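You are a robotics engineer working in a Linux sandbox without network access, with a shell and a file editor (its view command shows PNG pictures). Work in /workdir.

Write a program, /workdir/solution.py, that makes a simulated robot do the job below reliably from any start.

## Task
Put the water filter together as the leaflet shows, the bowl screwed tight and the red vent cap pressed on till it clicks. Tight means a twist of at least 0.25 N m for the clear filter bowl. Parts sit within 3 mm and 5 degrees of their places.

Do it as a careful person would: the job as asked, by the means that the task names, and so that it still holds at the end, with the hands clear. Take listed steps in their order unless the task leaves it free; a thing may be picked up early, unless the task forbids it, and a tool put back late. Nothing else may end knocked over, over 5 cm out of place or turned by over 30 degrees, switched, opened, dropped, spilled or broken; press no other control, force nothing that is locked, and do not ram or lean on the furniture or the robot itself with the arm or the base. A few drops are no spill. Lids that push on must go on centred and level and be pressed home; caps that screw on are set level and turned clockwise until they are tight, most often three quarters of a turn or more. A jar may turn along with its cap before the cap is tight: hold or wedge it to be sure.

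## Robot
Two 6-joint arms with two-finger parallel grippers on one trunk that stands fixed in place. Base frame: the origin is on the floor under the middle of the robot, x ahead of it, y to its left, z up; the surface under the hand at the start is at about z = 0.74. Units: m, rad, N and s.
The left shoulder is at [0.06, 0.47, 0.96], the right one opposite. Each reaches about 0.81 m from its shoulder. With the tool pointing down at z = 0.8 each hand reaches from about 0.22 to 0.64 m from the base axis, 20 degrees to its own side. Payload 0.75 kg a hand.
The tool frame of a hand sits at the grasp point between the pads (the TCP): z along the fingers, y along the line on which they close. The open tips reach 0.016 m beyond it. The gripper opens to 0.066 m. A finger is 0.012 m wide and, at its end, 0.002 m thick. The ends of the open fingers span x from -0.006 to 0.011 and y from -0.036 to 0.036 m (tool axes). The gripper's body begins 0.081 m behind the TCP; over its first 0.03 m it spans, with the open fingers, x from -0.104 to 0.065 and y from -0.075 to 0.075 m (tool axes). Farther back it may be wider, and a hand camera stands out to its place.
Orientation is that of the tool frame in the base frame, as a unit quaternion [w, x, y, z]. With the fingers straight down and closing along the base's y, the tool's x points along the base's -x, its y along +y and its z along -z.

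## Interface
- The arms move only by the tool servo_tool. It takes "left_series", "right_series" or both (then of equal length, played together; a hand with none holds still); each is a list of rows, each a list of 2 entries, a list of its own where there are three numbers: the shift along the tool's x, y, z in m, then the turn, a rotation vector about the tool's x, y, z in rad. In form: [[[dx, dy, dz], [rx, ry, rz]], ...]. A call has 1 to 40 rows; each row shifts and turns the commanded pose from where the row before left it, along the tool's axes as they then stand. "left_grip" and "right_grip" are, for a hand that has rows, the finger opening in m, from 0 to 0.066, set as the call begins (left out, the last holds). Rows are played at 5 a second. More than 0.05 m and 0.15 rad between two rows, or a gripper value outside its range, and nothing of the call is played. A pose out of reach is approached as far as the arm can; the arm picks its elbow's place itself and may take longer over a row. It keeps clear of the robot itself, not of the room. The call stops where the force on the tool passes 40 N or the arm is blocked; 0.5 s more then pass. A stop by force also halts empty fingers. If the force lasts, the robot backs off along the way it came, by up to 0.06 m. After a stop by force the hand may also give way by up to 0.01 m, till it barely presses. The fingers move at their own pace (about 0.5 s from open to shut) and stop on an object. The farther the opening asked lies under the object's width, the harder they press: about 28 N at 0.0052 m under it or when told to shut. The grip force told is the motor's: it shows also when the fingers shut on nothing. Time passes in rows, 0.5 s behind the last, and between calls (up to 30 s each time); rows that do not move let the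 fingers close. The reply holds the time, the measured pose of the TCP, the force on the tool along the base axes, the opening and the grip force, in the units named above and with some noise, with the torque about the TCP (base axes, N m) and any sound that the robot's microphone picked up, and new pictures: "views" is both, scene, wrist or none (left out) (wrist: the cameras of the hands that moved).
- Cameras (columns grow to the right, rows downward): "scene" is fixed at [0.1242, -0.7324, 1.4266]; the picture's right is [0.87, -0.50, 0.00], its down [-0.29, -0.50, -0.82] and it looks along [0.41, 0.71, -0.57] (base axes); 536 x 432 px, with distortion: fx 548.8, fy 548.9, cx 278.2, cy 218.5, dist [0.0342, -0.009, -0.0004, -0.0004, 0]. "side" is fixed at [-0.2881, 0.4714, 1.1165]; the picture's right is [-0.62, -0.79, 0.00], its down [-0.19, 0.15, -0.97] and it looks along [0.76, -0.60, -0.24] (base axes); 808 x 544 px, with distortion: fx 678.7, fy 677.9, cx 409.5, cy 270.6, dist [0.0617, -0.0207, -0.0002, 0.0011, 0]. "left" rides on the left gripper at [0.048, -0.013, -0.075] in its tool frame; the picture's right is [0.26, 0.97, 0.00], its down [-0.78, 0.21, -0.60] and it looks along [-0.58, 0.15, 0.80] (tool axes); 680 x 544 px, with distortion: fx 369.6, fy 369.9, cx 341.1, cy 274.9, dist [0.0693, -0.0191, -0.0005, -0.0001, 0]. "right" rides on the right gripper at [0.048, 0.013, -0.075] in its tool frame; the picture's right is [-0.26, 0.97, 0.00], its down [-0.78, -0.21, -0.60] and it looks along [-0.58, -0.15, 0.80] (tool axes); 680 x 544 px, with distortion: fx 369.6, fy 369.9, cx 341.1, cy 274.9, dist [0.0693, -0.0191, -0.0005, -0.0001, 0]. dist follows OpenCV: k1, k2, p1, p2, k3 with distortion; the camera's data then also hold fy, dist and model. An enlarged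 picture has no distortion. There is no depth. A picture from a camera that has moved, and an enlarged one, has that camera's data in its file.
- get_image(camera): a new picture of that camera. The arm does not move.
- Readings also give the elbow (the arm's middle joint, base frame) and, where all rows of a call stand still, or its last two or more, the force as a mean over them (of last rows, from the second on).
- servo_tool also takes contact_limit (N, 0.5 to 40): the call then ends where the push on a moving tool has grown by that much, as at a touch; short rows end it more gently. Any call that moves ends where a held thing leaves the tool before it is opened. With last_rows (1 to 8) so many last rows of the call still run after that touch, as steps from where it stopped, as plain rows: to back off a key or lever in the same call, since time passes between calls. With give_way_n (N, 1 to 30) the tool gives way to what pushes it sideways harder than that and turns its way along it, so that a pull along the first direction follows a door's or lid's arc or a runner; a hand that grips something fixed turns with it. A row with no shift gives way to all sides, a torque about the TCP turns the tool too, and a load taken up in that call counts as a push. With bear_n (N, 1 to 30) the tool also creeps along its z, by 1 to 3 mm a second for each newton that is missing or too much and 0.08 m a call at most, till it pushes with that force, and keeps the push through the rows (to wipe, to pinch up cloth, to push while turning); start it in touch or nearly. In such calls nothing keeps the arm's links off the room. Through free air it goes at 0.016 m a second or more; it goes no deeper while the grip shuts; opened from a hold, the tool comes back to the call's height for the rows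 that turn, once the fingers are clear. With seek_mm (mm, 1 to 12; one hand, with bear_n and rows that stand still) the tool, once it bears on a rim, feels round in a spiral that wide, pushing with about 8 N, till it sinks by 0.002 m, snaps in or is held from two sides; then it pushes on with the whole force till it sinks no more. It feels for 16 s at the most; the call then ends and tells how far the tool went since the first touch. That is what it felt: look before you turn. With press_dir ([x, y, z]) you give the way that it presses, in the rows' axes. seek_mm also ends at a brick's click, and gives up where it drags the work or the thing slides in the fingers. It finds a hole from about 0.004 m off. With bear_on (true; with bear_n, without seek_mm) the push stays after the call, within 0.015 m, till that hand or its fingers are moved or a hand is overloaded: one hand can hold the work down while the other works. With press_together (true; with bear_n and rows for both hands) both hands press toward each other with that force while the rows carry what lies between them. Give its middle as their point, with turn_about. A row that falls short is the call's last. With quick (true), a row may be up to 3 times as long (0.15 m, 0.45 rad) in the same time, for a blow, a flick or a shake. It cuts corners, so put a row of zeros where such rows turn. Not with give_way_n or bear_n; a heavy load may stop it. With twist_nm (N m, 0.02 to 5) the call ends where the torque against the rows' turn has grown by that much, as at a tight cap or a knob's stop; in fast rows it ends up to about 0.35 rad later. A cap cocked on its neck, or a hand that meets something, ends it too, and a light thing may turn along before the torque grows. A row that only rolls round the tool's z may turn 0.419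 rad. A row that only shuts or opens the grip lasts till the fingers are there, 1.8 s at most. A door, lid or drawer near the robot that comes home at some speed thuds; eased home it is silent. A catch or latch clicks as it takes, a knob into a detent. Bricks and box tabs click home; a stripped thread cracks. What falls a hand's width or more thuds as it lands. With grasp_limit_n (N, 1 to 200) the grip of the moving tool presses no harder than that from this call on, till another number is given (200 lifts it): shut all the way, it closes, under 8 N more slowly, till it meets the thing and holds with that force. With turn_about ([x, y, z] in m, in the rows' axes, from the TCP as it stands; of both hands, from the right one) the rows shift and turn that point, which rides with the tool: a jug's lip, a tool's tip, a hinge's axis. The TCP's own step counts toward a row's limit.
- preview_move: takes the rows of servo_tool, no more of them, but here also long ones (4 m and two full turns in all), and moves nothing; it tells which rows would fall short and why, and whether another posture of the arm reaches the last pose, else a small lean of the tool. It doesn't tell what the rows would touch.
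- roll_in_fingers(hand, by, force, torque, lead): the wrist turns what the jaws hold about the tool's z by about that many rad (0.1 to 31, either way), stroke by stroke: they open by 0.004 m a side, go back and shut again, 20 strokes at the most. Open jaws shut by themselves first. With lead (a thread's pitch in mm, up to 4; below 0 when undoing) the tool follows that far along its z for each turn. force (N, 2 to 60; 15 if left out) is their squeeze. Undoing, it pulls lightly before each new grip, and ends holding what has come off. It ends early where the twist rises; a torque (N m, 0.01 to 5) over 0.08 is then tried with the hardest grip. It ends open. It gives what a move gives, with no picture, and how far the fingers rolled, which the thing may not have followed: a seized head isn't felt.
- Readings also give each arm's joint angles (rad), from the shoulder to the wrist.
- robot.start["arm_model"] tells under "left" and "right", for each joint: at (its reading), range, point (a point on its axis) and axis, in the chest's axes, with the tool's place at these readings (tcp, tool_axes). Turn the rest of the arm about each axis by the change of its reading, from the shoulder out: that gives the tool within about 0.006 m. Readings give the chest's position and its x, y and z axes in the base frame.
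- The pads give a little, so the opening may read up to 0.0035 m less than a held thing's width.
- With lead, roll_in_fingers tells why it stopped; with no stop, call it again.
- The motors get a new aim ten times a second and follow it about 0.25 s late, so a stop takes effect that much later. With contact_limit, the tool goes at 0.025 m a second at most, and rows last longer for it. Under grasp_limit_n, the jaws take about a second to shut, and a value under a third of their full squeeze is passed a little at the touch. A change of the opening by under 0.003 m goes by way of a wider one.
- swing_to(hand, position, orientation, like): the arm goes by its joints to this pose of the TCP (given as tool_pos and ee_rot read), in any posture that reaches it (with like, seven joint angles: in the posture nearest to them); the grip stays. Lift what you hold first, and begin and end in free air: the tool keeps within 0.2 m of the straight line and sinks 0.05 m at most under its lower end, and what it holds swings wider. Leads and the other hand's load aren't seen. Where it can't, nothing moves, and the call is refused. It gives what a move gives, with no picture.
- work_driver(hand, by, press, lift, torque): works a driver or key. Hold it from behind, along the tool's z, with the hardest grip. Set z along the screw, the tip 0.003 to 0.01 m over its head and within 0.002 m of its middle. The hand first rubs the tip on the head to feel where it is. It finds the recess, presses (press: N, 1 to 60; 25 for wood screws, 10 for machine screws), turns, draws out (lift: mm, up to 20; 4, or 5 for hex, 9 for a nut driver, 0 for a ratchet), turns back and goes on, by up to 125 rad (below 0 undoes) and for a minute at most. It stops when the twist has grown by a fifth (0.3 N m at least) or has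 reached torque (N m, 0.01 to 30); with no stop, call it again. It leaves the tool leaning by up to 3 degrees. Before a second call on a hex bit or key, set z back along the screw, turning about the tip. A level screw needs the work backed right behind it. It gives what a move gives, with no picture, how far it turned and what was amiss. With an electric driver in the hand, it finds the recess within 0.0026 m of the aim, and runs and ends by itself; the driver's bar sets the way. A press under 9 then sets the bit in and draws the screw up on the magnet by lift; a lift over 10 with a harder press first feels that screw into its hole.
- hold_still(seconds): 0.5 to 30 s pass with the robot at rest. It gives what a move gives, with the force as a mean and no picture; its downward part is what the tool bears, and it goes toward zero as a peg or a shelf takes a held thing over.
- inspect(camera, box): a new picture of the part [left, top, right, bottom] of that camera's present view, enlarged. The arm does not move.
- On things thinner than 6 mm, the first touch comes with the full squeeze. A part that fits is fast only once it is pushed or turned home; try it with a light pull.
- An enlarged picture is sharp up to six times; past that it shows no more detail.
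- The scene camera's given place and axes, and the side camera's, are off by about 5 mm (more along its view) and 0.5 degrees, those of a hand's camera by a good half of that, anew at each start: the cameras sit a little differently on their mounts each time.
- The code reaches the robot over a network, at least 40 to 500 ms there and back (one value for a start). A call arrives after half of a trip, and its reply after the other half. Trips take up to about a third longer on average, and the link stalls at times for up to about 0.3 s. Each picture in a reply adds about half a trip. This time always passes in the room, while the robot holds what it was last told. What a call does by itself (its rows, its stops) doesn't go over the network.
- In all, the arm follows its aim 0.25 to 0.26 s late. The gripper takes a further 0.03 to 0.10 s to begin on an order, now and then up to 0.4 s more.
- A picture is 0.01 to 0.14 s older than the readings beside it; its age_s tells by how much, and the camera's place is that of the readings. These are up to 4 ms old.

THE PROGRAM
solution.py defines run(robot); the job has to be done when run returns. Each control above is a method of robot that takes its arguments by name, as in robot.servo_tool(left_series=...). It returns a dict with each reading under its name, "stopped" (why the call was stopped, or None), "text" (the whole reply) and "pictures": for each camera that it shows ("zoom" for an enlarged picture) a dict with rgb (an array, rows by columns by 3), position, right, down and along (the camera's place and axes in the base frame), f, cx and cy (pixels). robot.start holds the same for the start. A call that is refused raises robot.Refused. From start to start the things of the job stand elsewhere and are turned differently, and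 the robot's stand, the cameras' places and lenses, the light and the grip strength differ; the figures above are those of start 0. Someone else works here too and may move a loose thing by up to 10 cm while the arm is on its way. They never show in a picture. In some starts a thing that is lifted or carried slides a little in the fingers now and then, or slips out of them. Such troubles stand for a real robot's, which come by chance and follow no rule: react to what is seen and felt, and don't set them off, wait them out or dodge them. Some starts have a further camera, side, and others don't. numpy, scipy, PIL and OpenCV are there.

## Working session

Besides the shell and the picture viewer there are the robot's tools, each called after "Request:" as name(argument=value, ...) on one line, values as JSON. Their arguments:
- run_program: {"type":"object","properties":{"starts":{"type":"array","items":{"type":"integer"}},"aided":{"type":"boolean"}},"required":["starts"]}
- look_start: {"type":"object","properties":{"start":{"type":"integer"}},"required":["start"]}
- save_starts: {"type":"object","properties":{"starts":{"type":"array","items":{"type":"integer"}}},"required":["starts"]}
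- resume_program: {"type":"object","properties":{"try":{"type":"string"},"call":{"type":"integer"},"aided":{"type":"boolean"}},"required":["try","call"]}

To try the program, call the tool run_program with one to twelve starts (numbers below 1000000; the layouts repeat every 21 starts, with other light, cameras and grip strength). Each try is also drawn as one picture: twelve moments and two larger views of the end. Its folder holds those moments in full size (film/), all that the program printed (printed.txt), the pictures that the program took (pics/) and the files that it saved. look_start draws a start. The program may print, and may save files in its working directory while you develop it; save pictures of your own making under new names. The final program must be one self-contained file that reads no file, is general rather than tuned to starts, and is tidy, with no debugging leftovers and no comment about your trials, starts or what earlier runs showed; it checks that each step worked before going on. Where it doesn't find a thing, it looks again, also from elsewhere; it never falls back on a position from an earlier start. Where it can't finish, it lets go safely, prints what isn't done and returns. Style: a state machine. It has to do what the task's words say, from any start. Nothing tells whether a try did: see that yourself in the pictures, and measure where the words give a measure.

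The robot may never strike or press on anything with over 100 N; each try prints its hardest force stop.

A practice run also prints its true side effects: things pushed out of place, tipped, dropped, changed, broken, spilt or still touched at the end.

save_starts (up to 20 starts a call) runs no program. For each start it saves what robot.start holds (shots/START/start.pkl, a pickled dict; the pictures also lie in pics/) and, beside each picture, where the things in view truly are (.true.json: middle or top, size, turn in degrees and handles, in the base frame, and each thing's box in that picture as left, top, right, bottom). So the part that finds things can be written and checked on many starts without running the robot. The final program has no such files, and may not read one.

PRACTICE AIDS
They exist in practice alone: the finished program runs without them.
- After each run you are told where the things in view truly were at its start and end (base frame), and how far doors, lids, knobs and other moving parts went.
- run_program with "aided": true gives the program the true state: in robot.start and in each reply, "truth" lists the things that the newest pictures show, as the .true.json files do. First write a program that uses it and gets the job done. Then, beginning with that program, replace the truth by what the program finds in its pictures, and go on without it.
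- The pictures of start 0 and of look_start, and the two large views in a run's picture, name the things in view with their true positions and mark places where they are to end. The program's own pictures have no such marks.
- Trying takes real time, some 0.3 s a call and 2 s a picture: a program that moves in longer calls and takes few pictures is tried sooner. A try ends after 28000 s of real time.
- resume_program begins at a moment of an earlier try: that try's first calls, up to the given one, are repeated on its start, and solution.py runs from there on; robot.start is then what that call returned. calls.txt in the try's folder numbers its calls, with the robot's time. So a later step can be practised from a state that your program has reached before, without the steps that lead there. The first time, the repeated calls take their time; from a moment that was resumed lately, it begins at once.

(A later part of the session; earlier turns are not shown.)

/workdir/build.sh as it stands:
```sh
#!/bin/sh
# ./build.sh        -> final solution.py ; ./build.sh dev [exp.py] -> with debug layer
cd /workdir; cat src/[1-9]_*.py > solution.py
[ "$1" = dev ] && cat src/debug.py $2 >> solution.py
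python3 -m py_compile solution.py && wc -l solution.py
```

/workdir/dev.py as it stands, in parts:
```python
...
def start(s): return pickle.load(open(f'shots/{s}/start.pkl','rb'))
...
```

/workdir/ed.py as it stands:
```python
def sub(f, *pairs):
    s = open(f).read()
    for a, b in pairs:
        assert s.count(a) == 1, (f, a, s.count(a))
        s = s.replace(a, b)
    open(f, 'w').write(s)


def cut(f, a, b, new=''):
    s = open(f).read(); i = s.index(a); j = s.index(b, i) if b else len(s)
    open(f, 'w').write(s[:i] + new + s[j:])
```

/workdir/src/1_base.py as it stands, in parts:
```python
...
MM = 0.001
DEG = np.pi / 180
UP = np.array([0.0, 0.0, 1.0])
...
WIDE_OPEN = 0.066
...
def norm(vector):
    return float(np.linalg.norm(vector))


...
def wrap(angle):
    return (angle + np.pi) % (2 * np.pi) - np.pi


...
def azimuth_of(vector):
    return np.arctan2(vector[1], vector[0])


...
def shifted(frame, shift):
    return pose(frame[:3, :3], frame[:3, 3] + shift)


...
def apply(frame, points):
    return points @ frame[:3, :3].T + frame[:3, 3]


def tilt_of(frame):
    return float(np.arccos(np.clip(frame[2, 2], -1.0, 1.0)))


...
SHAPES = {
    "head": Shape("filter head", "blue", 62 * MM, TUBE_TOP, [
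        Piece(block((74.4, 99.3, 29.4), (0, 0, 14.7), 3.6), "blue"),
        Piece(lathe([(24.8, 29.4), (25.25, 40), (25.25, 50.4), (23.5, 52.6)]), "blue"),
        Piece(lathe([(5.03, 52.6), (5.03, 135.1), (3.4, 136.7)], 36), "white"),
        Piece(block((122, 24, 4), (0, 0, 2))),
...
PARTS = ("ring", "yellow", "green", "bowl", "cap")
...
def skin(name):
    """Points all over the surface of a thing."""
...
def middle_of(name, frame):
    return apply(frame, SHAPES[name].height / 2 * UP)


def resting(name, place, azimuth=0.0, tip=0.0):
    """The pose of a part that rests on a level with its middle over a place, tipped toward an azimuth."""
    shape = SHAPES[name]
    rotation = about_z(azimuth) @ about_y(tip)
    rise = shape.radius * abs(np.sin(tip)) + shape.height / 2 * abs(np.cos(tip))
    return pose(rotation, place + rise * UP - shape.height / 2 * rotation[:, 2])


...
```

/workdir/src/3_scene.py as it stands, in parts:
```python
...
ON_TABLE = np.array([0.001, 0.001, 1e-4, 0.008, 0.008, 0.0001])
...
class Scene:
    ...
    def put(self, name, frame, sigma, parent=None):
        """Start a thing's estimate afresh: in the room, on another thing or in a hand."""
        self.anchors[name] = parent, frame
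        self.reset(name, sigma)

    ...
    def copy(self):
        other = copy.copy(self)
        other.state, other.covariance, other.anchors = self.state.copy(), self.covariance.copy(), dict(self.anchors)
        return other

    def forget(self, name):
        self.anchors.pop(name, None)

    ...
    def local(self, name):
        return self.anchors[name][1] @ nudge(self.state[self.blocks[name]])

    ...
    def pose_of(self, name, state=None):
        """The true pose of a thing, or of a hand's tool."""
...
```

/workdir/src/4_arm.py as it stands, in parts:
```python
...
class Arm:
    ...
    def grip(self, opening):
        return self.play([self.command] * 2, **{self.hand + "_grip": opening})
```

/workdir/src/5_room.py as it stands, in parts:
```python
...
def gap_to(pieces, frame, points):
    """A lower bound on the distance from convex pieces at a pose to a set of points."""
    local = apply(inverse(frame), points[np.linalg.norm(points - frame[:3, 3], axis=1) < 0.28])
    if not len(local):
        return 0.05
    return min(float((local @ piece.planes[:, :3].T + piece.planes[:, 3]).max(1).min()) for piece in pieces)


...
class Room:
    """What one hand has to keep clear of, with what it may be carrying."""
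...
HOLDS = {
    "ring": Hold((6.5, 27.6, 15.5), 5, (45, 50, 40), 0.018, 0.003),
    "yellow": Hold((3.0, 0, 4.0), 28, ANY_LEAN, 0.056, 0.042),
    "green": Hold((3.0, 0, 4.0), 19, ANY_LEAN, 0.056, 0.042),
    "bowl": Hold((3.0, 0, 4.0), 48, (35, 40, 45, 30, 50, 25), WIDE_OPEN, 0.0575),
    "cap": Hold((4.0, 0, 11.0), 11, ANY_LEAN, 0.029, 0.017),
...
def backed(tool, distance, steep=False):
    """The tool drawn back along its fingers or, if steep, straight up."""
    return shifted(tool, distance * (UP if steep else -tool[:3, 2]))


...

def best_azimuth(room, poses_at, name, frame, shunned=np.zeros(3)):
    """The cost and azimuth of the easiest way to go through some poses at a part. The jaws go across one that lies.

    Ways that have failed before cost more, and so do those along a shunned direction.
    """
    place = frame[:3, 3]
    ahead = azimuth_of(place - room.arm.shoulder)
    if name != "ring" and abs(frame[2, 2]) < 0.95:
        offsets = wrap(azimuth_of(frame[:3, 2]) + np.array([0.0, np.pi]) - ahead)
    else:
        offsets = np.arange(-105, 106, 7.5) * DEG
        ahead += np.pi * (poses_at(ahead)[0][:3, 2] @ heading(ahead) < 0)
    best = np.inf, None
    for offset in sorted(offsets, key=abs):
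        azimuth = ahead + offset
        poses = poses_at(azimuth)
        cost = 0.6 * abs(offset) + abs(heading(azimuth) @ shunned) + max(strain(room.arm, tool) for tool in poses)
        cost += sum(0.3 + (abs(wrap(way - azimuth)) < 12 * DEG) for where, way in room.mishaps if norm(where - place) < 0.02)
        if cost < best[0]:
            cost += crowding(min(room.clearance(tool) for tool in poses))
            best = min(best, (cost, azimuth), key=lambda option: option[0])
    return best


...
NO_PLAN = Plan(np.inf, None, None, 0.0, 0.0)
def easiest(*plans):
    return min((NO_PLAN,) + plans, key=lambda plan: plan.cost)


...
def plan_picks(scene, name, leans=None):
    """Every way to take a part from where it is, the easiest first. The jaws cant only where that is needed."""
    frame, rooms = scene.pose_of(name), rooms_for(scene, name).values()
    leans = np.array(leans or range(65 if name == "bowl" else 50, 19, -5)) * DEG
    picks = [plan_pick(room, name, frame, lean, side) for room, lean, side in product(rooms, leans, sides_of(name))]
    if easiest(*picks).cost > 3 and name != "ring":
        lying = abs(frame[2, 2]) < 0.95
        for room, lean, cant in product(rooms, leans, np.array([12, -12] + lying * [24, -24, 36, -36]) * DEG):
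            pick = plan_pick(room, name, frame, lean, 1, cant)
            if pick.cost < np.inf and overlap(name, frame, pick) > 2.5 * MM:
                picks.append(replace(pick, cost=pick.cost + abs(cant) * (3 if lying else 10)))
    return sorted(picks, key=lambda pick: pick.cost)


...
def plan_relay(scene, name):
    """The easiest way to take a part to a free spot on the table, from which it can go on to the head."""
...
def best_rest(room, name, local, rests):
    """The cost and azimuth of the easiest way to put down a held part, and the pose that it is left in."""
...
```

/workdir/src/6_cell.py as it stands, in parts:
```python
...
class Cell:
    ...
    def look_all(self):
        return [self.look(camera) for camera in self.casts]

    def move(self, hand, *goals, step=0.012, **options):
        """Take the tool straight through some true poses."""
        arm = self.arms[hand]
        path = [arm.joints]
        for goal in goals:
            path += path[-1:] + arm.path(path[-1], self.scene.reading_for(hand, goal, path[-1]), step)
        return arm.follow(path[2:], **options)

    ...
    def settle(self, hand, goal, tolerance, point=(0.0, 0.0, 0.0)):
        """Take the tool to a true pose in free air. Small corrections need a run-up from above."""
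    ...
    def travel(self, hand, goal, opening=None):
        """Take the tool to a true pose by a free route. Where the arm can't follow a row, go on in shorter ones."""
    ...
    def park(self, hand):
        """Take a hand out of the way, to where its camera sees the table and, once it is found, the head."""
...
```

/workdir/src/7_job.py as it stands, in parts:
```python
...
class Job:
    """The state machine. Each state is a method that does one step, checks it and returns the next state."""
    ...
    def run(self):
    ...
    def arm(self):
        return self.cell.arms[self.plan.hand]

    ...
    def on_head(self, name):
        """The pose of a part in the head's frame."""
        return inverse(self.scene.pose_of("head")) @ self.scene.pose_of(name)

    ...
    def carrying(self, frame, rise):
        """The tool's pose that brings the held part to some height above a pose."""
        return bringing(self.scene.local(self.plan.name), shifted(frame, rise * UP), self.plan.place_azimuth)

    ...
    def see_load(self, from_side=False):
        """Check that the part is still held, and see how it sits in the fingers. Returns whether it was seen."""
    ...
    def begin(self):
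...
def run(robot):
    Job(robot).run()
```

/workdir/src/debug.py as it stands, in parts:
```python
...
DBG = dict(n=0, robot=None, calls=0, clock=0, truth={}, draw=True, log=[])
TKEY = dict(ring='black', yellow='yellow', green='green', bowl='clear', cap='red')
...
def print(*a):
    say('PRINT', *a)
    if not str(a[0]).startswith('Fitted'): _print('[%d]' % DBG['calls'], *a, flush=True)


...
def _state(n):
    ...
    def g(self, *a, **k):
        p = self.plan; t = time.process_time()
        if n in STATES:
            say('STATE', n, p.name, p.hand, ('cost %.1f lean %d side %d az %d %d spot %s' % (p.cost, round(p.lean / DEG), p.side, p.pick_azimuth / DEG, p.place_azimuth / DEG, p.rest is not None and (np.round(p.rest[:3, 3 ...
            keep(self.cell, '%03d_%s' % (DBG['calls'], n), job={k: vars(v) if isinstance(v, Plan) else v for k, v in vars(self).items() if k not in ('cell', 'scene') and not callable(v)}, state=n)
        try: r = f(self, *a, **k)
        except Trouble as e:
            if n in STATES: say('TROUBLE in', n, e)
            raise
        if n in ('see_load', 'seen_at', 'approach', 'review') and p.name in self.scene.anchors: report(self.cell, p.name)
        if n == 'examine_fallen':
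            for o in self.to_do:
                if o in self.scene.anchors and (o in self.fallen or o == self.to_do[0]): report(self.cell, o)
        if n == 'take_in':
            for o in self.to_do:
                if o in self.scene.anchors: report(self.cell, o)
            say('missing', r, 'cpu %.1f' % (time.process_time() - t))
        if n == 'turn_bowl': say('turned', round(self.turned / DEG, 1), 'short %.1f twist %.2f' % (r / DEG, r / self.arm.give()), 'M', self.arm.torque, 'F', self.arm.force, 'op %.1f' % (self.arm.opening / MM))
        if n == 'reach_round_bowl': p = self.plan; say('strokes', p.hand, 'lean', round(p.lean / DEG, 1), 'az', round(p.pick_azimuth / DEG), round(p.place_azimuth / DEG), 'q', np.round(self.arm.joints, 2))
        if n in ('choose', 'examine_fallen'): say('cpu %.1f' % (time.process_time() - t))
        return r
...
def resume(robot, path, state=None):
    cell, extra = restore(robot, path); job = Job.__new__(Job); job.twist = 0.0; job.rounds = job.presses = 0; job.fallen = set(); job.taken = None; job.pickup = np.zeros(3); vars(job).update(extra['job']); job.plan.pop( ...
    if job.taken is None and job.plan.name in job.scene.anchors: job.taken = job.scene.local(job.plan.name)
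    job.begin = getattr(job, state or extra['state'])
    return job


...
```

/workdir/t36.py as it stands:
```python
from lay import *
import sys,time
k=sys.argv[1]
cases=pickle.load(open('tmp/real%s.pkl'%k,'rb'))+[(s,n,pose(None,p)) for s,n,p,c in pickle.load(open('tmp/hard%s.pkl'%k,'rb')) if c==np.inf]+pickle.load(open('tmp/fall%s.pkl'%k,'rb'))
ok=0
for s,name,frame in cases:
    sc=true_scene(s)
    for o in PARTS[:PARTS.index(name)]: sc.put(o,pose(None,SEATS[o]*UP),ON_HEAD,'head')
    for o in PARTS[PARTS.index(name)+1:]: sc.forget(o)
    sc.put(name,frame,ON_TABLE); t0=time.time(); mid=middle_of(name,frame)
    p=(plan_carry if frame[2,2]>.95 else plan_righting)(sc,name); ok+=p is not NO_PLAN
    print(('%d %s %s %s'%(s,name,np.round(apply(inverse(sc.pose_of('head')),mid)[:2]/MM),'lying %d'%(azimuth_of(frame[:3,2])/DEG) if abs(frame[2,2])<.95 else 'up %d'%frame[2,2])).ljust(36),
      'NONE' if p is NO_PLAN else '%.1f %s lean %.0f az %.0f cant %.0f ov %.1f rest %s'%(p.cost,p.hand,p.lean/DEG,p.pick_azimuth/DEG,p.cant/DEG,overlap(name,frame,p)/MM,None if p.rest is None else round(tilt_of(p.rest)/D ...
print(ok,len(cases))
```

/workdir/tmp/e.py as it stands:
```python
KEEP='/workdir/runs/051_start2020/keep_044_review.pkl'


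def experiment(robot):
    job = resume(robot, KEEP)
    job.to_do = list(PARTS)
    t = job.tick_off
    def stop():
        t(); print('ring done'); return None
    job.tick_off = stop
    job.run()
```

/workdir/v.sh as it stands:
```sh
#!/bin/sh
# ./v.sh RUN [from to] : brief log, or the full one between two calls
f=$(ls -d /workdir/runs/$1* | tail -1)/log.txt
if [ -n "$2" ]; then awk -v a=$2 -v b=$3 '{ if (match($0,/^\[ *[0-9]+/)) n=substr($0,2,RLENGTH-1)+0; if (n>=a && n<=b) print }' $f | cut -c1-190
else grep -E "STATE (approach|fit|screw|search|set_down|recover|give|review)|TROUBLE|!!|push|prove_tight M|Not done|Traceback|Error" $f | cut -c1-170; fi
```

```bash
cd /workdir && cat > tmp/p.py <<'EOF'
from ed import *
F='src/5_room.py'
sub(F,
('''        lying = abs(frame[2, 2]) < 0.95
        for room, lean, cant in product(rooms, leans, np.array([12, -12] + lying * [24, -24, 36, -36]) * DEG):
''','''        cants, cant_cost = ((12, 24, 36), 3.0) if lies(frame) else ((12,), 10.0)
        for room, lean, cant in product(rooms, leans, np.outer(cants, [DEG, -DEG]).ravel()):
'''),
('abs(cant) * (3 if lying else 10)','cant_cost * abs(cant)'),
('''    if name != "ring" and abs(frame[2, 2]) < 0.95:''','''    if name != "ring" and lies(frame):'''),
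('''def best_azimuth(''','''def lies(frame):
    return abs(frame[2, 2]) < 0.95


def best_azimuth('''))
sub('src/debug.py',("'cost %.1f lean %d side %d az","'cost %.1f cant %d lean %d side %d az"),("(p.cost, round(p.lean / DEG), p.side","(p.cost, round(p.cant / DEG), round(p.lean / DEG), p.side"))
EOF
PYTHONPATH=. python3 tmp/p.py; export OMP_NUM_THREADS=1; (timeout 560 python3 t36.py 1 > tmp/o0.txt 2>&1 &  timeout 560 python3 t36.py 2 > tmp/o1.txt 2>&1; wait); cat tmp/o0.txt tmp/o1.txt
```

```text
10 green [-33.  74.] lying -106      14.2 left lean 10 az 73 cant -24 ov 7.6 rest 90 5s
17 yellow [-29. -92.] lying -73      6.3 right lean 50 az 106 cant -24 ov 7.6 rest 0 4s
15 green [-37.  75.] lying 175       8.4 left lean 50 az -4 cant -24 ov 7.6 rest 0 3s
10 yellow [70. 43.] up 1             5.3 left lean 35 az -31 cant -12 ov 13.3 rest 0 7s
3 cap [-37.  61.] lying -115         NONE 2s
19 green [163. 133.] lying -76       10.3 left lean 30 az -77 cant 24 ov 7.6 rest 90 2s
13 cap [ 70. -13.] lying 92          NONE 1s
4 green [-50.  68.] lying -121       9.1 right lean 50 az 58 cant -24 ov 7.6 rest 0 6s
3 cap [184.  77.] lying -95          NONE 1s
6 green [ 51. -69.] lying 56         16.4 right lean 40 az 56 cant 24 ov 7.6 rest 90 1s
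18 cap [-20. -67.] lying -97         NONE 2s
3 cap [139. 179.] lying -85          NONE 1s
6 yellow [-48. -78.] lying -64       3.9 right lean 50 az 116 cant -24 ov 7.6 rest 0 6s
13 cap [-23. -68.] up -1             13.8 right lean -40 az 224 cant 0 ov 2.9 rest 90 13s
9 yellow [-36. -83.] lying -106      6.5 right lean 50 az 74 cant -24 ov 7.6 rest 0 3s
19 green [-21. 111.] lying -158      5.2 left lean 60 az 22 cant -24 ov 7.6 rest 0 3s
18 cap [ 61. -31.] lying 34          NONE 2s
3 cap [ 49. 108.] lying -149         NONE 1s
18 bowl [ -25. -113.] lying -87      3.0 right lean 50 az 93 cant -24 ov 12.2 rest 0 3s
14 yellow [-31.  83.] lying -95      13.3 right lean 20 az 85 cant -24 ov 7.6 rest 90 5s
17 yellow [-57. -53.] lying -64      16.2 left lean 40 az -64 cant 24 ov 7.6 rest 90 2s
14 cap [75. 84.] lying -90           NONE 1s
17 green [109. 109.] lying -97       NONE 0s
3 cap [-47.  40.] lying -88          NONE 2s
13 cap [ 105. -137.] up 1            NONE 7s
14 green [253. 206.] up 1            NONE 5s
14 green [168. 164.] up 1            NONE 6s
13 cap [ 30. -80.] up 1              NONE 13s
7 cap [31. 75.] up 1                 7.7 left lean 30 az -27 cant -12 ov 4.7 rest 0 11s
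13 cap [ 128. -109.] up 1            NONE 8s
6 green [ 2. 71.] up -1              NONE 4s
10 cap [-29. -75.] lying -85         13.3 right lean 0 az 94 cant -12 ov 2.9 rest 90 4s
4 green [101. -85.] lying -76        NONE 1s
5 cap [23. 84.] lying -23            14.9 left lean 20 az -24 cant -12 ov 2.9 rest 90 1s
18 green [-60. -56.] lying 68        7.8 right lean -40 az 68 cant -24 ov 7.6 rest 0 3s
19 green [ 78. 125.] lying 76        1.9 left lean -40 az 76 cant -12 ov 12.5 rest 0 3s
4 cap [-34. -99.] lying -47          11.3 right lean 10 az -48 cant 12 ov 2.9 rest 90 4s
20 37
10 yellow [ 10. 117.] lying -172     4.9 left lean 50 az 7 cant -24 ov 7.6 rest 0 2s
19 green [78. 61.] up -1             12.4 left lean -40 az 101 cant 0 ov 10.0 rest 90 9s
16 bowl [-75.  32.] lying -114       3.2 left lean -20 az -115 cant 36 ov 8.2 rest 0 2s
5 green [38. 78.] lying -156         12.4 left lean -30 az -156 cant 24 ov 7.6 rest 0 3s
7 cap [-68.  16.] lying -94          4.9 right lean 50 az 85 cant -12 ov 2.9 rest 0 2s
5 green [65. 93.] lying -126         NONE 1s
19 cap [ 79. -16.] lying 152         NONE 1s
7 green [-56.  60.] lying -113       9.4 right lean 50 az 67 cant -24 ov 7.6 rest 0 3s
6 bowl [-57. -85.] lying -41         3.0 right lean -30 az -41 cant 36 ov 8.2 rest 0 2s
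11 green [  52. -136.] lying -84     8.3 right lean 50 az 96 cant -24 ov 7.6 rest 0 4s
19 green [57. 58.] lying 107         NONE 1s
11 yellow [-73. -26.] lying -62      5.4 right lean -40 az -63 cant 24 ov 7.6 rest 0 4s
10 green [-39.  76.] lying -140      7.2 right lean 50 az 40 cant -24 ov 7.6 rest 0 1s
13 cap [ 29. -75.] up -1             NONE 7s
19 green [ 60. 115.] lying -125      9.6 left lean 0 az 54 cant -12 ov 12.5 rest 90 6s
19 yellow [-44. -80.] lying -72      3.7 right lean 50 az 108 cant -24 ov 7.6 rest 0 3s
3 cap [-47.  50.] lying -87          NONE 2s
19 green [107. 107.] lying 59        10.3 left lean 0 az -120 cant 24 ov 7.6 rest 90 3s
1 yellow [-46. -69.] lying -54       14.7 right lean -10 az 126 cant -24 ov 7.6 rest 90 4s
14 green [226. 161.] up 1            NONE 7s
13 cap [ 33. -89.] up 1              8.9 left lean 45 az -2 cant 12 ov 4.7 rest 0 14s
13 cap [  95. -105.] up 1            NONE 9s
19 green [91. 26.] up 1              6.3 left lean 40 az -66 cant 0 ov 13.0 rest None 8s
6 green [ 83. -41.] up 1             5.4 right lean 40 az 44 cant 12 ov 10.0 rest 0 6s
15 green [ 21. -90.] lying -22       10.9 right lean 10 az -22 cant 24 ov 7.6 rest 90 5s
17 cap [-81.  -7.] lying 76          5.3 left lean 50 az -103 cant 12 ov 2.9 rest 0 3s
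19 green [  37. -112.] lying -148    2.8 right lean 60 az 31 cant 24 ov 7.6 rest 0 2s
15 bowl [-18.  69.] lying -164       4.6 left lean 50 az 15 cant -36 ov 8.2 rest 0 2s
10 ring [144. -32.] up 1             NONE 4s
14 bowl [-77.  61.] lying 100        3.0 left lean 50 az -79 cant 36 ov 8.2 rest 0 5s
9 ring [ 94. -17.] up 1              NONE 5s
10 green [ 36. -99.] lying 134       8.8 right lean -30 az 135 cant -24 ov 7.6 rest 0 4s
19 cap [-17. -76.] lying 178         6.4 right lean -40 az 179 cant -12 ov 2.9 rest 0 4s
12 yellow [48. 65.] lying -61        16.4 left lean 40 az -61 cant -24 ov 7.6 rest 90 1s
9 cap [66.  8.] lying 39             NONE 0s
6 ring [63. 25.] up 1                NONE 4s
11 cap [  -1. -122.] lying 127       10.2 right lean -10 az -52 cant 12 ov 2.9 rest 90 3s
14 cap [ 48. -29.] up -1             NONE 6s
6 yellow [66. 10.] up -1             NONE 2s
14 cap [43. 13.] lying -152          NONE 1s
12 yellow [-66. -33.] lying -38      5.7 right lean -30 az -38 cant 24 ov 7.6 rest 0 2s
15 green [64. -1.] up 1              NONE 8s
7 yellow [137. 140.] up -1           15.0 left lean -50 az 162 cant 0 ov 11.6 rest 90 3s
10 yellow [-33.  78.] lying -84      13.9 left lean 20 az -84 cant 24 ov 7.6 rest 90 2s
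29 44
```

```bash
cd /workdir && cp src/5_room.py tmp/room_cant.py && cat > tmp/p.py <<'EOF'
from ed import *
F='src/5_room.py'
sub(F,
('''        offsets = wrap(azimuth_of(frame[:3, 2]) + np.array([0.0, np.pi]) - ahead)
''','''        offsets = wrap(azimuth_of(frame[:3, 2]) + np.add.outer([0, 180], [0, 15, -15]).ravel() * DEG - ahead)
        shunned = 12 * np.cross(frame[:3, 2], UP)
'''))
EOF
PYTHONPATH=. python3 tmp/p.py; export OMP_NUM_THREADS=1; (timeout 560 python3 t36.py 1 > tmp/p0.txt 2>&1 &  timeout 560 python3 t36.py 2 > tmp/p1.txt 2>&1; wait); for k in 0 1; do diff <(sed 's/ [0-9]*s$//' tmp/o$k.txt) <(sed 's/ [0-9]*s$//' tmp/p$k.txt) | grep '^[<>]'; done; tail -n 1 tmp/p0.txt tmp/p1.txt; grep lying tmp/p0.txt | awk '{print $NF}' | tr '\n' ' '
```

```text
< 10 green [-33.  74.] lying -106      14.2 left lean 10 az 73 cant -24 ov 7.6 rest 90
> 10 green [-33.  74.] lying -106      10.8 left lean -40 az -122 cant 24 ov 7.6 rest 0
< 15 green [-37.  75.] lying 175       8.4 left lean 50 az -4 cant -24 ov 7.6 rest 0
> 15 green [-37.  75.] lying 175       8.2 left lean 60 az -19 cant 0 ov 10.9 rest 0
< 3 cap [-37.  61.] lying -115         NONE
> 3 cap [-37.  61.] lying -115         18.6 left lean 50 az -101 cant 12 ov 2.9 rest 90
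< 13 cap [ 70. -13.] lying 92          NONE
> 13 cap [ 70. -13.] lying 92          11.0 left lean -40 az 78 cant -12 ov 2.9 rest 0
< 3 cap [139. 179.] lying -85          NONE
> 3 cap [139. 179.] lying -85          13.1 left lean 50 az -70 cant 12 ov 2.9 rest 90
< 18 cap [ 61. -31.] lying 34          NONE
< 3 cap [ 49. 108.] lying -149         NONE
> 18 cap [ 61. -31.] lying 34          15.8 right lean 20 az 50 cant 12 ov 2.9 rest 90
> 3 cap [ 49. 108.] lying -149         14.9 left lean 20 az 15 cant -12 ov 2.9 rest 90
< 14 yellow [-31.  83.] lying -95      13.3 right lean 20 az 85 cant -24 ov 7.6 rest 90
< 17 yellow [-57. -53.] lying -64      16.2 left lean 40 az -64 cant 24 ov 7.6 rest 90
< 14 cap [75. 84.] lying -90           NONE
< 17 green [109. 109.] lying -97       NONE
> 14 yellow [-31.  83.] lying -95      12.1 right lean 50 az 70 cant -24 ov 7.6 rest 0
> 17 yellow [-57. -53.] lying -64      11.4 right lean -30 az -49 cant 24 ov 7.6 rest 0
> 14 cap [75. 84.] lying -90           18.2 left lean 50 az -75 cant 12 ov 2.9 rest 90
> 17 green [109. 109.] lying -97       13.6 left lean 40 az -82 cant 24 ov 7.6 rest 90
< 10 cap [-29. -75.] lying -85         13.3 right lean 0 az 94 cant -12 ov 2.9 rest 90
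> 10 cap [-29. -75.] lying -85         8.4 right lean 50 az 79 cant -12 ov 2.9 rest 0
< 4 cap [-34. -99.] lying -47          11.3 right lean 10 az -48 cant 12 ov 2.9 rest 90
< 20 37
> 4 cap [-34. -99.] lying -47          6.7 right lean -40 az -63 cant 12 ov 2.9 rest 0
> 27 37
< 5 green [38. 78.] lying -156         12.4 left lean -30 az -156 cant 24 ov 7.6 rest 0
> 5 green [38. 78.] lying -156         11.1 left lean 60 az 9 cant -24 ov 7.6 rest 0
< 5 green [65. 93.] lying -126         NONE
> 5 green [65. 93.] lying -126         14.7 left lean 30 az -112 cant 24 ov 7.6 rest 90
< 19 green [57. 58.] lying 107         NONE
> 19 green [57. 58.] lying 107         9.2 left lean 50 az -87 cant 0 ov 12.2 rest 0
< 19 green [ 60. 115.] lying -125      9.6 left lean 0 az 54 cant -12 ov 12.5 rest 90
> 19 green [ 60. 115.] lying -125      7.9 left lean -40 az -141 cant 24 ov 7.6 rest 0
< 19 green [107. 107.] lying 59        10.3 left lean 0 az -120 cant 24 ov 7.6 rest 90
< 1 yellow [-46. -69.] lying -54       14.7 right lean -10 az 126 cant -24 ov 7.6 rest 90
> 19 green [107. 107.] lying 59        7.2 left lean -40 az 75 cant -24 ov 7.6 rest 0
> 1 yellow [-46. -69.] lying -54       9.6 right lean 50 az 111 cant -24 ov 7.6 rest 0
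< 29 44
> 31 44
==> tmp/p0.txt <==
27 37

==> tmp/p1.txt <==
31 44
13s 7s 7s 5s 4s 3s 8s 1s 3s 5s 2s 8s 3s 3s 4s 3s 6s 9s 6s 2s 2s 4s 5s 1s 2s 3s 3s 5s 
```

```bash
cd /workdir && cat > tmp/p.py <<'EOF'
from ed import *
F='src/5_room.py'
sub(F,
('''        offsets = wrap(azimuth_of(frame[:3, 2]) + np.add.outer([0, 180], [0, 15, -15]).ravel() * DEG - ahead)
''','''        skews = [0] if name == "bowl" else [0, 12, -12]
        offsets = wrap(azimuth_of(frame[:3, 2]) + np.add.outer([0, 180], skews).ravel() * DEG - ahead)
'''),
('shunned = 12 * np.cross','shunned = 15 * np.cross'))
EOF
PYTHONPATH=. python3 tmp/p.py; cat e24.py; echo ------; cat e25.py; sed -n 120,208p src/debug.py
```

```text
class Stop(Exception): pass


def truth_of(job, name):
    t = DBG['truth'].get(TKEY[name])
    return 'true(%d) %s tilt %s yaw %s' % (t['call'] - DBG['calls'], np.round(np.array(t['centre']) / MM), t['tilt'], t['yaw'])


def experiment(robot):
    global seems_reversed, plan_next
    job = Job(robot); cell = job.cell; scene = job.scene
    job.begin()
    rng = np.random.default_rng(int(robot.start['left_tool_pos'][0] * 1e4) + int(robot.start['right_tool_pos'][0] * 1e4))
    _sr, _pn = seems_reversed, plan_next
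    def sr(scene, views, name):
        r = _sr(scene, views, name)
        keep(cell, 'zoom_%03d_%s' % (DBG['calls'], name), views=[{k: (v.astype(np.float16) if k == 'rgb' else v) for k, v in vars(w).items() if k != 'maps'} for w in views], truth=DBG['truth'], name=name)
        P = scene.pose_of(name); t = DBG['truth'][TKEY[name]]
        say('REV', name, r, 'est tilt %.0f az %.0f' % (tilt_of(P) / DEG, azimuth_of(P[:3, 2]) / DEG), truth_of(job, name))
        return r
    seems_reversed = sr
    dropped = []
    def pn(*a):
        if dropped: raise Stop()
        return plan_carry(a[0], a[1])
    plan_next = pn
    def carry():
        name, hand = job.plan.name, job.plan.hand
        top = 0.137 if name != 'cap' else 0.157
        goal = job.over_head(top + 0.014, 0.07); share = rng.uniform(0.45, 1.0)
        if name == 'ring':
            cell.travel(hand, goal); job.hover(top + 0.012, 2 * MM); goal = shifted(job.over_head(0.065), np.append(rng.normal(0, 0.004, 2), 0)); share = rng.uniform(0.3, 1.0)
        if name == 'green':
            goal = shifted(about(job.tool[:3, 3], turn(job.tool[:3, 1] * rng.choice([55, 65]) * DEG)) @ job.tool, 0.07 * UP); share = 1.0
        arm = job.arm; play = arm.play
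        def split(commands, **o):
            k = max(int(share * (len(commands) - 3)), 1)
            del arm.play
            play(commands[:k], **o)
            return play(commands[k:] + commands[-1:], **{hand + '_grip': min(HOLDS[name].width + 0.012, WIDE_OPEN)})
        arm.play = split; dropped.append(1)
        if name == 'ring': cell.move(hand, goal)
        else: cell.travel(hand, goal)
        raise Trouble('practice drop of ' + name)
    job.carry = carry
    def tick_off(): raise Stop()
    job.tick_off = tick_off
    for name in ORDER:
        job.to_do = [name] + [o for o in PARTS if o != name]; job.rounds = 25; job.fallen = set(); dropped.clear(); job.plan = NO_PLAN; job.begin = job.survey; scene.mishaps.clear()
        try: job.run(); ok = 'GAVE UP'
        except Stop: ok = 'done'
        cell.look_all()
        print('RESULT', name, ok, truth_of(job, name))
        if ok != 'done': break
        if name == 'ring' and scene.parent('ring'): break
------


def experiment(robot):
    job = resume(robot, KEEP)
    job.to_do = list(PARTS)
    t = job.tick_off
    def stop():
        t(); print('ring done'); return None
    job.tick_off = stop
    job.run()
def travel(self, hand, goal, *a, **kw):
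    t = time.process_time(); r = _travel(self, hand, goal, *a, **kw); T = self.scene.pose_of(hand); arm = self.arms[hand]
    say('   travel', hand, 'q', np.round(arm.joints, 2), 'op %.1f' % (arm.opening / MM), 'cpu %.1f' % (time.process_time() - t))
    return r


Cell.travel = travel
_push = Arm.push


def push(self, force, **kw):
    before = self.tool; r = _push(self, force, **kw)
    if force: say('   push', force, 'moved', np.round((self.tool - before)[:3, 3] / MM, 1), 'deg', np.round(turn_vector(self.tool[:3, :3] @ before[:3, :3].T) / DEG, 1), 'F', self.force, 'M', self.torque)
    return r


Arm.push = push
_fit_outline = fit_outline


def measure(self, view, name, pieces=None, *a, **kw):
    r = _measure0(self, view, name, pieces, *a, **kw)
    if r and name not in HANDS and not pieces:
        DBG['log'].append(('fit', DBG['calls'], view.camera, float(view.rgb[::3, ::3].sum(dtype=float)), view.cast, name, self.relative(view, name, self.state), r[2],
                           {o: self.relative(view, o, self.state) for o in self.anchors if o != name}, self.finger_masks(view), r[0].support, r[0].change))
    return r


_measure0 = _measure; _measure = Scene.measure = measure
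_run = globals().get('run')


def _state(n):
    f = getattr(Job, n)
    def g(self, *a, **k):
        p = self.plan; t = time.process_time()
        if n in STATES:
            say('STATE', n, p.name, p.hand, ('cost %.1f cant %d lean %d side %d az %d %d spot %s' % (p.cost, round(p.cant / DEG), round(p.lean / DEG), p.side, p.pick_azimuth / DEG, p.place_azimuth / DEG, p.rest is not None and (np.round(p.rest[:3, 3], 3), round(tilt_of(p.rest) / DEG)))) if n == 'approach' else '')
            keep(self.cell, '%03d_%s' % (DBG['calls'], n), job={k: vars(v) if isinstance(v, Plan) else v for k, v in vars(self).items() if k not in ('cell', 'scene') and not callable(v)}, state=n)
        try: r = f(self, *a, **k)
        except Trouble as e:
            if n in STATES: say('TROUBLE in', n, e)
            raise
        if n in ('see_load', 'seen_at', 'approach', 'review') and p.name in self.scene.anchors: report(self.cell, p.name)
        if n == 'examine_fallen':
            for o in self.to_do:
                if o in self.scene.anchors and (o in self.fallen or o == self.to_do[0]): report(self.cell, o)
        if n == 'take_in':
            for o in self.to_do:
                if o in self.scene.anchors: report(self.cell, o)
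            say('missing', r, 'cpu %.1f' % (time.process_time() - t))
        if n == 'turn_bowl': say('turned', round(self.turned / DEG, 1), 'short %.1f twist %.2f' % (r / DEG, r / self.arm.give()), 'M', self.arm.torque, 'F', self.arm.force, 'op %.1f' % (self.arm.opening / MM))
        if n == 'reach_round_bowl': p = self.plan; say('strokes', p.hand, 'lean', round(p.lean / DEG, 1), 'az', round(p.pick_azimuth / DEG), round(p.place_azimuth / DEG), 'q', np.round(self.arm.joints, 2))
        if n in ('choose', 'examine_fallen'): say('cpu %.1f' % (time.process_time() - t))
        return r
    g.__name__ = n; setattr(Job, n, g)


import re as _re
_JOB_SRC = open('/workdir/src/7_job.py').read()
STATES = [n for n, f in vars(Job).items() if callable(f) and n not in ('run', '__init__') and (_re.search(r'return [^\n]*self\.%s\b(?!\()|: self\.%s\b(?!\()|, self\.%s\)|= self\.%s\b(?!\()' % (n, n, n, n), _JOB_SRC) or n in ('begin', 'give_up'))]
for _n in STATES + ['see_load', 'seen_at', 'take_in', 'turn_bowl', 'reach_round_bowl']: _state(_n)


def resume(robot, path, state=None):
    cell, extra = restore(robot, path); job = Job.__new__(Job); job.twist = 0.0; job.rounds = job.presses = 0; job.fallen = set(); job.taken = None; job.pickup = np.zeros(3); vars(job).update(extra['job']); job.plan.pop('spot', None); job.plan = Plan(**job.plan); job.cell, job.scene = cell, cell.scene
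    if job.taken is None and job.plan.name in job.scene.anchors: job.taken = job.scene.local(job.plan.name)
    job.begin = getattr(job, state or extra['state'])
    return job


def keep(cell, tag, **extra):
    d = dict(scene={k: v for k, v in vars(cell.scene).items() if k not in ('arms', 'shaken_view')}, casts=cell.casts, first=[{k: v for k, v in vars(w).items() if k not in ('rgb', 'maps')} for w in cell.first_views], arms={h: {k: v for k, v in vars(a).items() if k != 'robot'} for h, a in cell.arms.items()},
             extra={k: vars(v) if isinstance(v, Plan) else v for k, v in extra.items()}, calls=DBG['calls'])
    pickle.dump(d, open('keep_%s.pkl' % tag, 'wb'))


def restore(robot, path):
    d = pickle.load(open(path, 'rb')); cell = Cell.__new__(Cell); cell.robot = robot; cell.casts = d['casts']; cell.arms = {}; cell.sounds = d['arms']['left']['sounds']
    for h in HANDS: a = cell.arms[h] = Arm.__new__(Arm); vars(a).update(d['arms'][h]); a.robot = robot; a.sounds = cell.sounds
    cell.scene = Scene.__new__(Scene); cell.scene.mishaps = []; vars(cell.scene).update(d['scene']); cell.scene.arms = cell.arms; DBG['calls'] = d['calls']; cell.scene.shaken_view = None
    cell.first_views = [View.__new__(View) for w in d['first']]
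    for v, w in zip(cell.first_views, d['first']): vars(v).update(w)
    return cell, d['extra']


def run(robot):
    try: (globals().get('experiment') or _run)(Spy(robot))
    finally: pickle.dump(DBG['log'], open('log.pkl', 'wb'))
```

```bash
cd /workdir && cat > e27.py <<'EOF'


def experiment(robot):
    job = resume(robot, KEEP)
    t = job.tick_off
    def stop():
        t(); print('part done'); return None
    job.tick_off = stop
    job.run()
EOF
(echo "KEEP='/workdir/runs/056_start400016/keep_086_choose.pkl'"; cat e27.py) > tmp/e.py; ./build.sh dev tmp/e.py; sed -n 84,88p runs/056_start400016/calls.txt
```

```text
2527 solution.py
84 176.8 s servo_tool
85 177.7 s servo_tool
86 177.8 s get_image
87 181.0 s inspect
88 181.2 s inspect
```

Request:
resume_program(try="056_start400016", call=86, aided=true)

```text
start 400016: the program ran to its end; ended at 285 s after 52 calls; force stops 0; side effects: none; picture: runs/057_start400016/film.png
truly, at the start (base frame, m): black seal ring middle [0.425, 0.198, 0.744], turned 140.0 degrees; yellow softener cartridge middle [0.447, -0.06, 0.764], turned -61.0 degrees; green carbon cartridge middle [0.362, -0.015, 0.756], turned 44.0 degrees; clear filter bowl middle [0.341, -0.217, 0.799], turned -121.0 degrees; red vent cap middle [0.555, 0.153, 0.748], turned 141.0 degrees
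truly, at the end (base frame, m): black seal ring middle [0.52, 0.0, 0.774], turned 147.0 degrees; yellow softener cartridge middle [0.52, 0.001, 0.817], turned -124.0 degrees; green carbon cartridge middle [0.362, -0.015, 0.756], turned 44.0 degrees; clear filter bowl middle [0.341, -0.217, 0.799], turned -121.0 degrees; red vent cap middle [0.555, 0.153, 0.748], turned 141.0 degrees; leaflet middle [0.779, -0.015, 0.873], turned -91.0 degrees
[138] part done
```

```bash
cd /workdir && ./v.sh 057 86 112 | grep -v "obs \(head\|bowl\|cap\|green\)" | cut -c1-170 | head -70; cat > e26.py <<'EOF'


class Stop(Exception): pass


def truth_of(job, name):
    t = DBG['truth'].get(TKEY[name])
    return 'true(%d) %s tilt %s yaw %s' % (t['call'] - DBG['calls'], np.round(np.array(t['centre']) / MM), t['tilt'], t['yaw'])


def gap_round(scene, name, frame):
    return min(gap_to([piece for piece in SHAPES[other].pieces if piece.planes is not None], scene.pose_of(other), apply(frame, skin(name))) for other in set(scene.anchors) - {name, "ring"})


def experiment(robot):
    """Practice: let parts go a little above the table, close to the head, and recover them."""
    global plan_next
    job = Job(robot); cell = job.cell; scene = job.scene
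    job.begin()
    rng = np.random.default_rng(int(robot.start['left_tool_pos'][0] * 1e4) + int(robot.start['right_tool_pos'][0] * 1e4))
    dropped = []
    def pn(scene, name, later):
        if dropped and norm(job.on_head(name)[:2, 3]) > 0.1: raise Stop()
        if dropped: return plan_relay(scene, name)
        return easiest(*plan_picks(scene, name, [50]))
    plan_next = pn
    def carry():
        name, hand = job.plan.name, job.plan.hand
        room = Room(scene, hand, HOLDS[name].width + 0.012, other_arm=False); rests = []
        while len(rests) < 25:
            tip = 90 if rng.uniform() < 0.8 else 0
            f = resting(name, apply(scene.pose_of('head'), np.array([rng.uniform(-.12, .03), rng.uniform(-.13, .13), 0])), rng.uniform(-np.pi, np.pi), tip * DEG)
            if 0.001 < gap_round(scene, name, f) < 0.006:
                s = scene.copy(); s.put(name, f, ON_TABLE); p = plan_picks(s, name, range(-60, 61, 20))[0]
                if p.cant or rng.uniform() < 0.05: rests += [(3 * k, shifted(f, h * UP)) for k, h in enumerate((0.012, 0.024))]
        cost, az, rest = best_rest(room, name, scene.local(name), rests)
        if rest is None: raise Stop()
        job.plan = replace(job.plan, place_azimuth=az)
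        cell.travel(hand, job.carrying(rest, 0.03)); job.see_load(); cell.settle(hand, job.carrying(rest, 0.0), 2 * MM)
        job.arm.grip(min(HOLDS[name].width + 0.012, WIDE_OPEN)); dropped.append(1)
        cell.move(hand, backed(job.tool, 0.06, True))
        job.fallen.add(name); scene.forget(name); cell.park(hand); job.plan = NO_PLAN
        print('let go', name, 'aimed', np.round(middle_of(name, rest) / MM), 'tilt %.0f' % (tilt_of(rest) / DEG))
        return job.survey
    job.carry = carry
    for name in ORDER:
        job.to_do = [name] + [o for o in PARTS if o != name]; job.rounds = 30; job.fallen = set(); dropped.clear(); job.plan = NO_PLAN; job.begin = job.survey; scene.mishaps.clear()
        try: job.run(); ok = 'GAVE UP'
        except Stop: ok = 'done' if dropped else 'skipped'
        cell.look_all()
        print('RESULT', name, ok, truth_of(job, name))
        if ok == 'GAVE UP': break
EOF
(echo "ORDER=['yellow','cap','green','bowl']"; cat e26.py) > tmp/e.py; ./build.sh dev tmp/e.py
```

```text
[ 86 177.8] STATE choose None None 
[ 86 177.8] cpu 0.0
[ 86 177.8] STATE examine_fallen None None 
[ 90 177.8]    recognise yellow True cpu 2.9
[ 90 177.8]      obs yellow right* ok sup 0.99 n 213 sur 0.9 d(mm) [-0.2  0.4 -0.2] rot 0.1
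[ 90 177.8]      obs yellow left* ok sup 0.94 n 190 sur 1.8 d(mm) [ 0.3 -0.8  0.7] rot 0.2
[ 90 177.8]      obs yellow side* ok sup 0.77 n 155 sur 0.7 d(mm) [-0.1  0.2 -0.3] rot 0.1
[ 90 177.8]      obs yellow right* ok sup 0.99 n 213 sur 0.9 d(mm) [-0.2  0.4 -0.2] rot 0.1
[ 90 177.8]      obs yellow left* ok sup 0.94 n 190 sur 1.8 d(mm) [ 0.3 -0.8  0.7] rot 0.2
[ 90 177.8]      obs yellow side* ok sup 0.77 n 155 sur 0.7 d(mm) [-0.1  0.2 -0.3] rot 0.1
[ 90 177.8]   >> yellow est [444.9 -13.1 762.5] tilt 90.0 foot-head [-74.8 -41.6  22.5] | true(90) [442. -17. 762.] tilt 90 yaw 7.0
[ 90 177.8] cpu 10.7
[ 90 177.8] STATE approach yellow left cost 5.1 cant -12 lean -30 side 1 az 96 -47 spot (array([0.4 , 0.1 , 0.74]), 0)
[ 91 195.3]    mv left to [428.  25. 818.] err [0.2 0.5 0.7] deg [-0.1  0.1 -0.1] b [0. 0. 0.] F [ 0  1 -1] M [ 0.1   0.18 -0.02] op 55.4/0
[ 91 195.3]    travel left q [-0.8   0.66  1.52 -0.42  0.46 -2.11] op 55.4 cpu 0.1
[ 92 196.1]      obs yellow left ok sup 0.92 n 115 sur 0.7 d(mm) [ 0.9 -0.2  0.3] rot 0.3
[ 93 199.2]    mv left to [436.  10. 789.] err [-1.3  0.7  0.1] deg [ 0.2  0.2 -0.3] b [0. 0. 0.] F [-6  4 -1] M [-0.27 -0.21  0.15] op 55.4/0
[ 94 200.0]      obs yellow left ok sup 0.99 n 152 sur 1.4 d(mm) [0.5 0.1 0.1] rot 0.6
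[ 95 203.1]    mv left to [444.  -5. 763.] err [-1.2  0.8 -0.9] deg [ 0.2  0.3 -0.4] b [ 0.6 -0.4 -0. ] F [-7  7 -1] M [-0.21 -0.23  0.16] op 55.4/0
[ 95 203.1]   >> yellow est [444.9 -13.  761.5] tilt 89.7 foot-head [-74.6 -41.3  21.3] | true(95) [442. -17. 762.] tilt 90 yaw 7.0
[ 95 203.1] STATE lift yellow left 
[ 97 206.7]    mv left to [443.  -4. 793.] err [ 0.  -0.3 -1.5] deg [-0. -0. -0.] b [ 0.9 -0.6  0.4] F [ 3 -2 -4] M [-0.09 -0.25  0.02] op 41.9/22
[ 98 207.5]      obs yellow left ok sup 0.96 n 131 sur 1.7 d(mm) [ 1.9  0.5 -0.5] rot 1.8
[ 98 207.5]   >> yellow est [443.9 -13.5 789.5] tilt 87.9 foot-head [-75.7 -41.8  48.6] | true(98) [442. -18. 789.] tilt 89 yaw 6.0
[ 98 207.5] STATE set_down yellow left 
[ 99 214.6]    mv left to [399. 101. 803.] err [-0.9 -0.6 -2.1] deg [ 0.   0.5 -0.1] b [0. 0. 0.] F [-1 -1 -3] M [-0.08 -0.05  0.06] op 41.9/22
[ 99 214.6]    travel left q [-0.8   0.56  2.15 -0.04 -0.56  0.04] op 41.9 cpu 0.3
[100 215.3]      obs yellow left ok sup 1.00 n 136 sur 0.8 d(mm) [ 0.9 -0.1 -0.3] rot 0.0
[100 215.3]   >> yellow est [399.3  99.3 791.8] tilt 0.6 foot-head [-123.5   94.9   27.7] | true(100) [397.  95. 792.] tilt 1 yaw -150.0
[101 218.2]    mv left to [399. 101. 781.] err [-0.4 -0.9 -1.4] deg [-0.2  0.3 -0.3] b [0. 0. 0.] F [ 2  0 -1] M [0.06 0.12 0.02] op 41.9/22
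[102 220.0]    mv left to [399. 102. 772.] err [-0.2 -1.9  1.4] deg [-0.4 -0.1 -0.6] b [0.2 0.5 0.7] F [ 1 -1  1] M [ 0.1   0.08 -0.07] op 41.9/22
[105 224.8]    mv left to [364. 137. 805.] err [-0.2 -0.6 -2.1] deg [-0.   0.4 -0.2] b [0.2 0.5 0.7] F [ 1 -3 -3] M [0.19 0.19 0.07] op 56.0/0
[106 225.6]      obs yellow left ok sup 0.92 n 119 sur 1.5 d(mm) [ 1.7  0.3 -0.4] rot 0.1
[106 225.6] STATE survey yellow left 
[110 227.6]      obs yellow scene NO sup 1.00 n 13 sur 0.5 d(mm) [-0.3 -0.3  0.2] rot 0.0
[110 227.6]      obs yellow left ok sup 0.90 n 116 sur 0.9 d(mm) [-0.1 -0.1 -0.2] rot 0.1
[110 227.6]      obs yellow side ok sup 1.00 n 34 sur 1.9 d(mm) [-1.  -1.3 -0.5] rot 0.0
[110 227.6]   >> yellow est [399.6  99.5 764. ] tilt 0.0 foot-head [-123.    95.4   -0.1] | true(110) [398.  94. 764.] tilt 0 yaw -150.0
[110 227.6]   >> green est [365.2 -11.1 756. ] tilt 0.0 foot-head [-157.5  -15.3   -0.1] | true(110) [362. -15. 756.] tilt 0 yaw 44.0
[110 227.6]   >> bowl est [ 344.  -213.7  799.3] tilt 0.0 foot-head [-178.6 -217.8    0. ] | true(110) [ 341. -217.  799.] tilt 0 yaw -121.0
[110 227.6]   >> cap est [557.1 156.9 748.5] tilt 0.0 foot-head [ 34.5 152.8  -0.1] | true(110) [555. 153. 748.] tilt 0 yaw 141.0
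[110 227.6] missing [] cpu 1.6
[110 227.6] STATE choose None None 
[110 227.6] cpu 0.0
[110 227.6] STATE examine_fallen None None 
2570 solution.py
```

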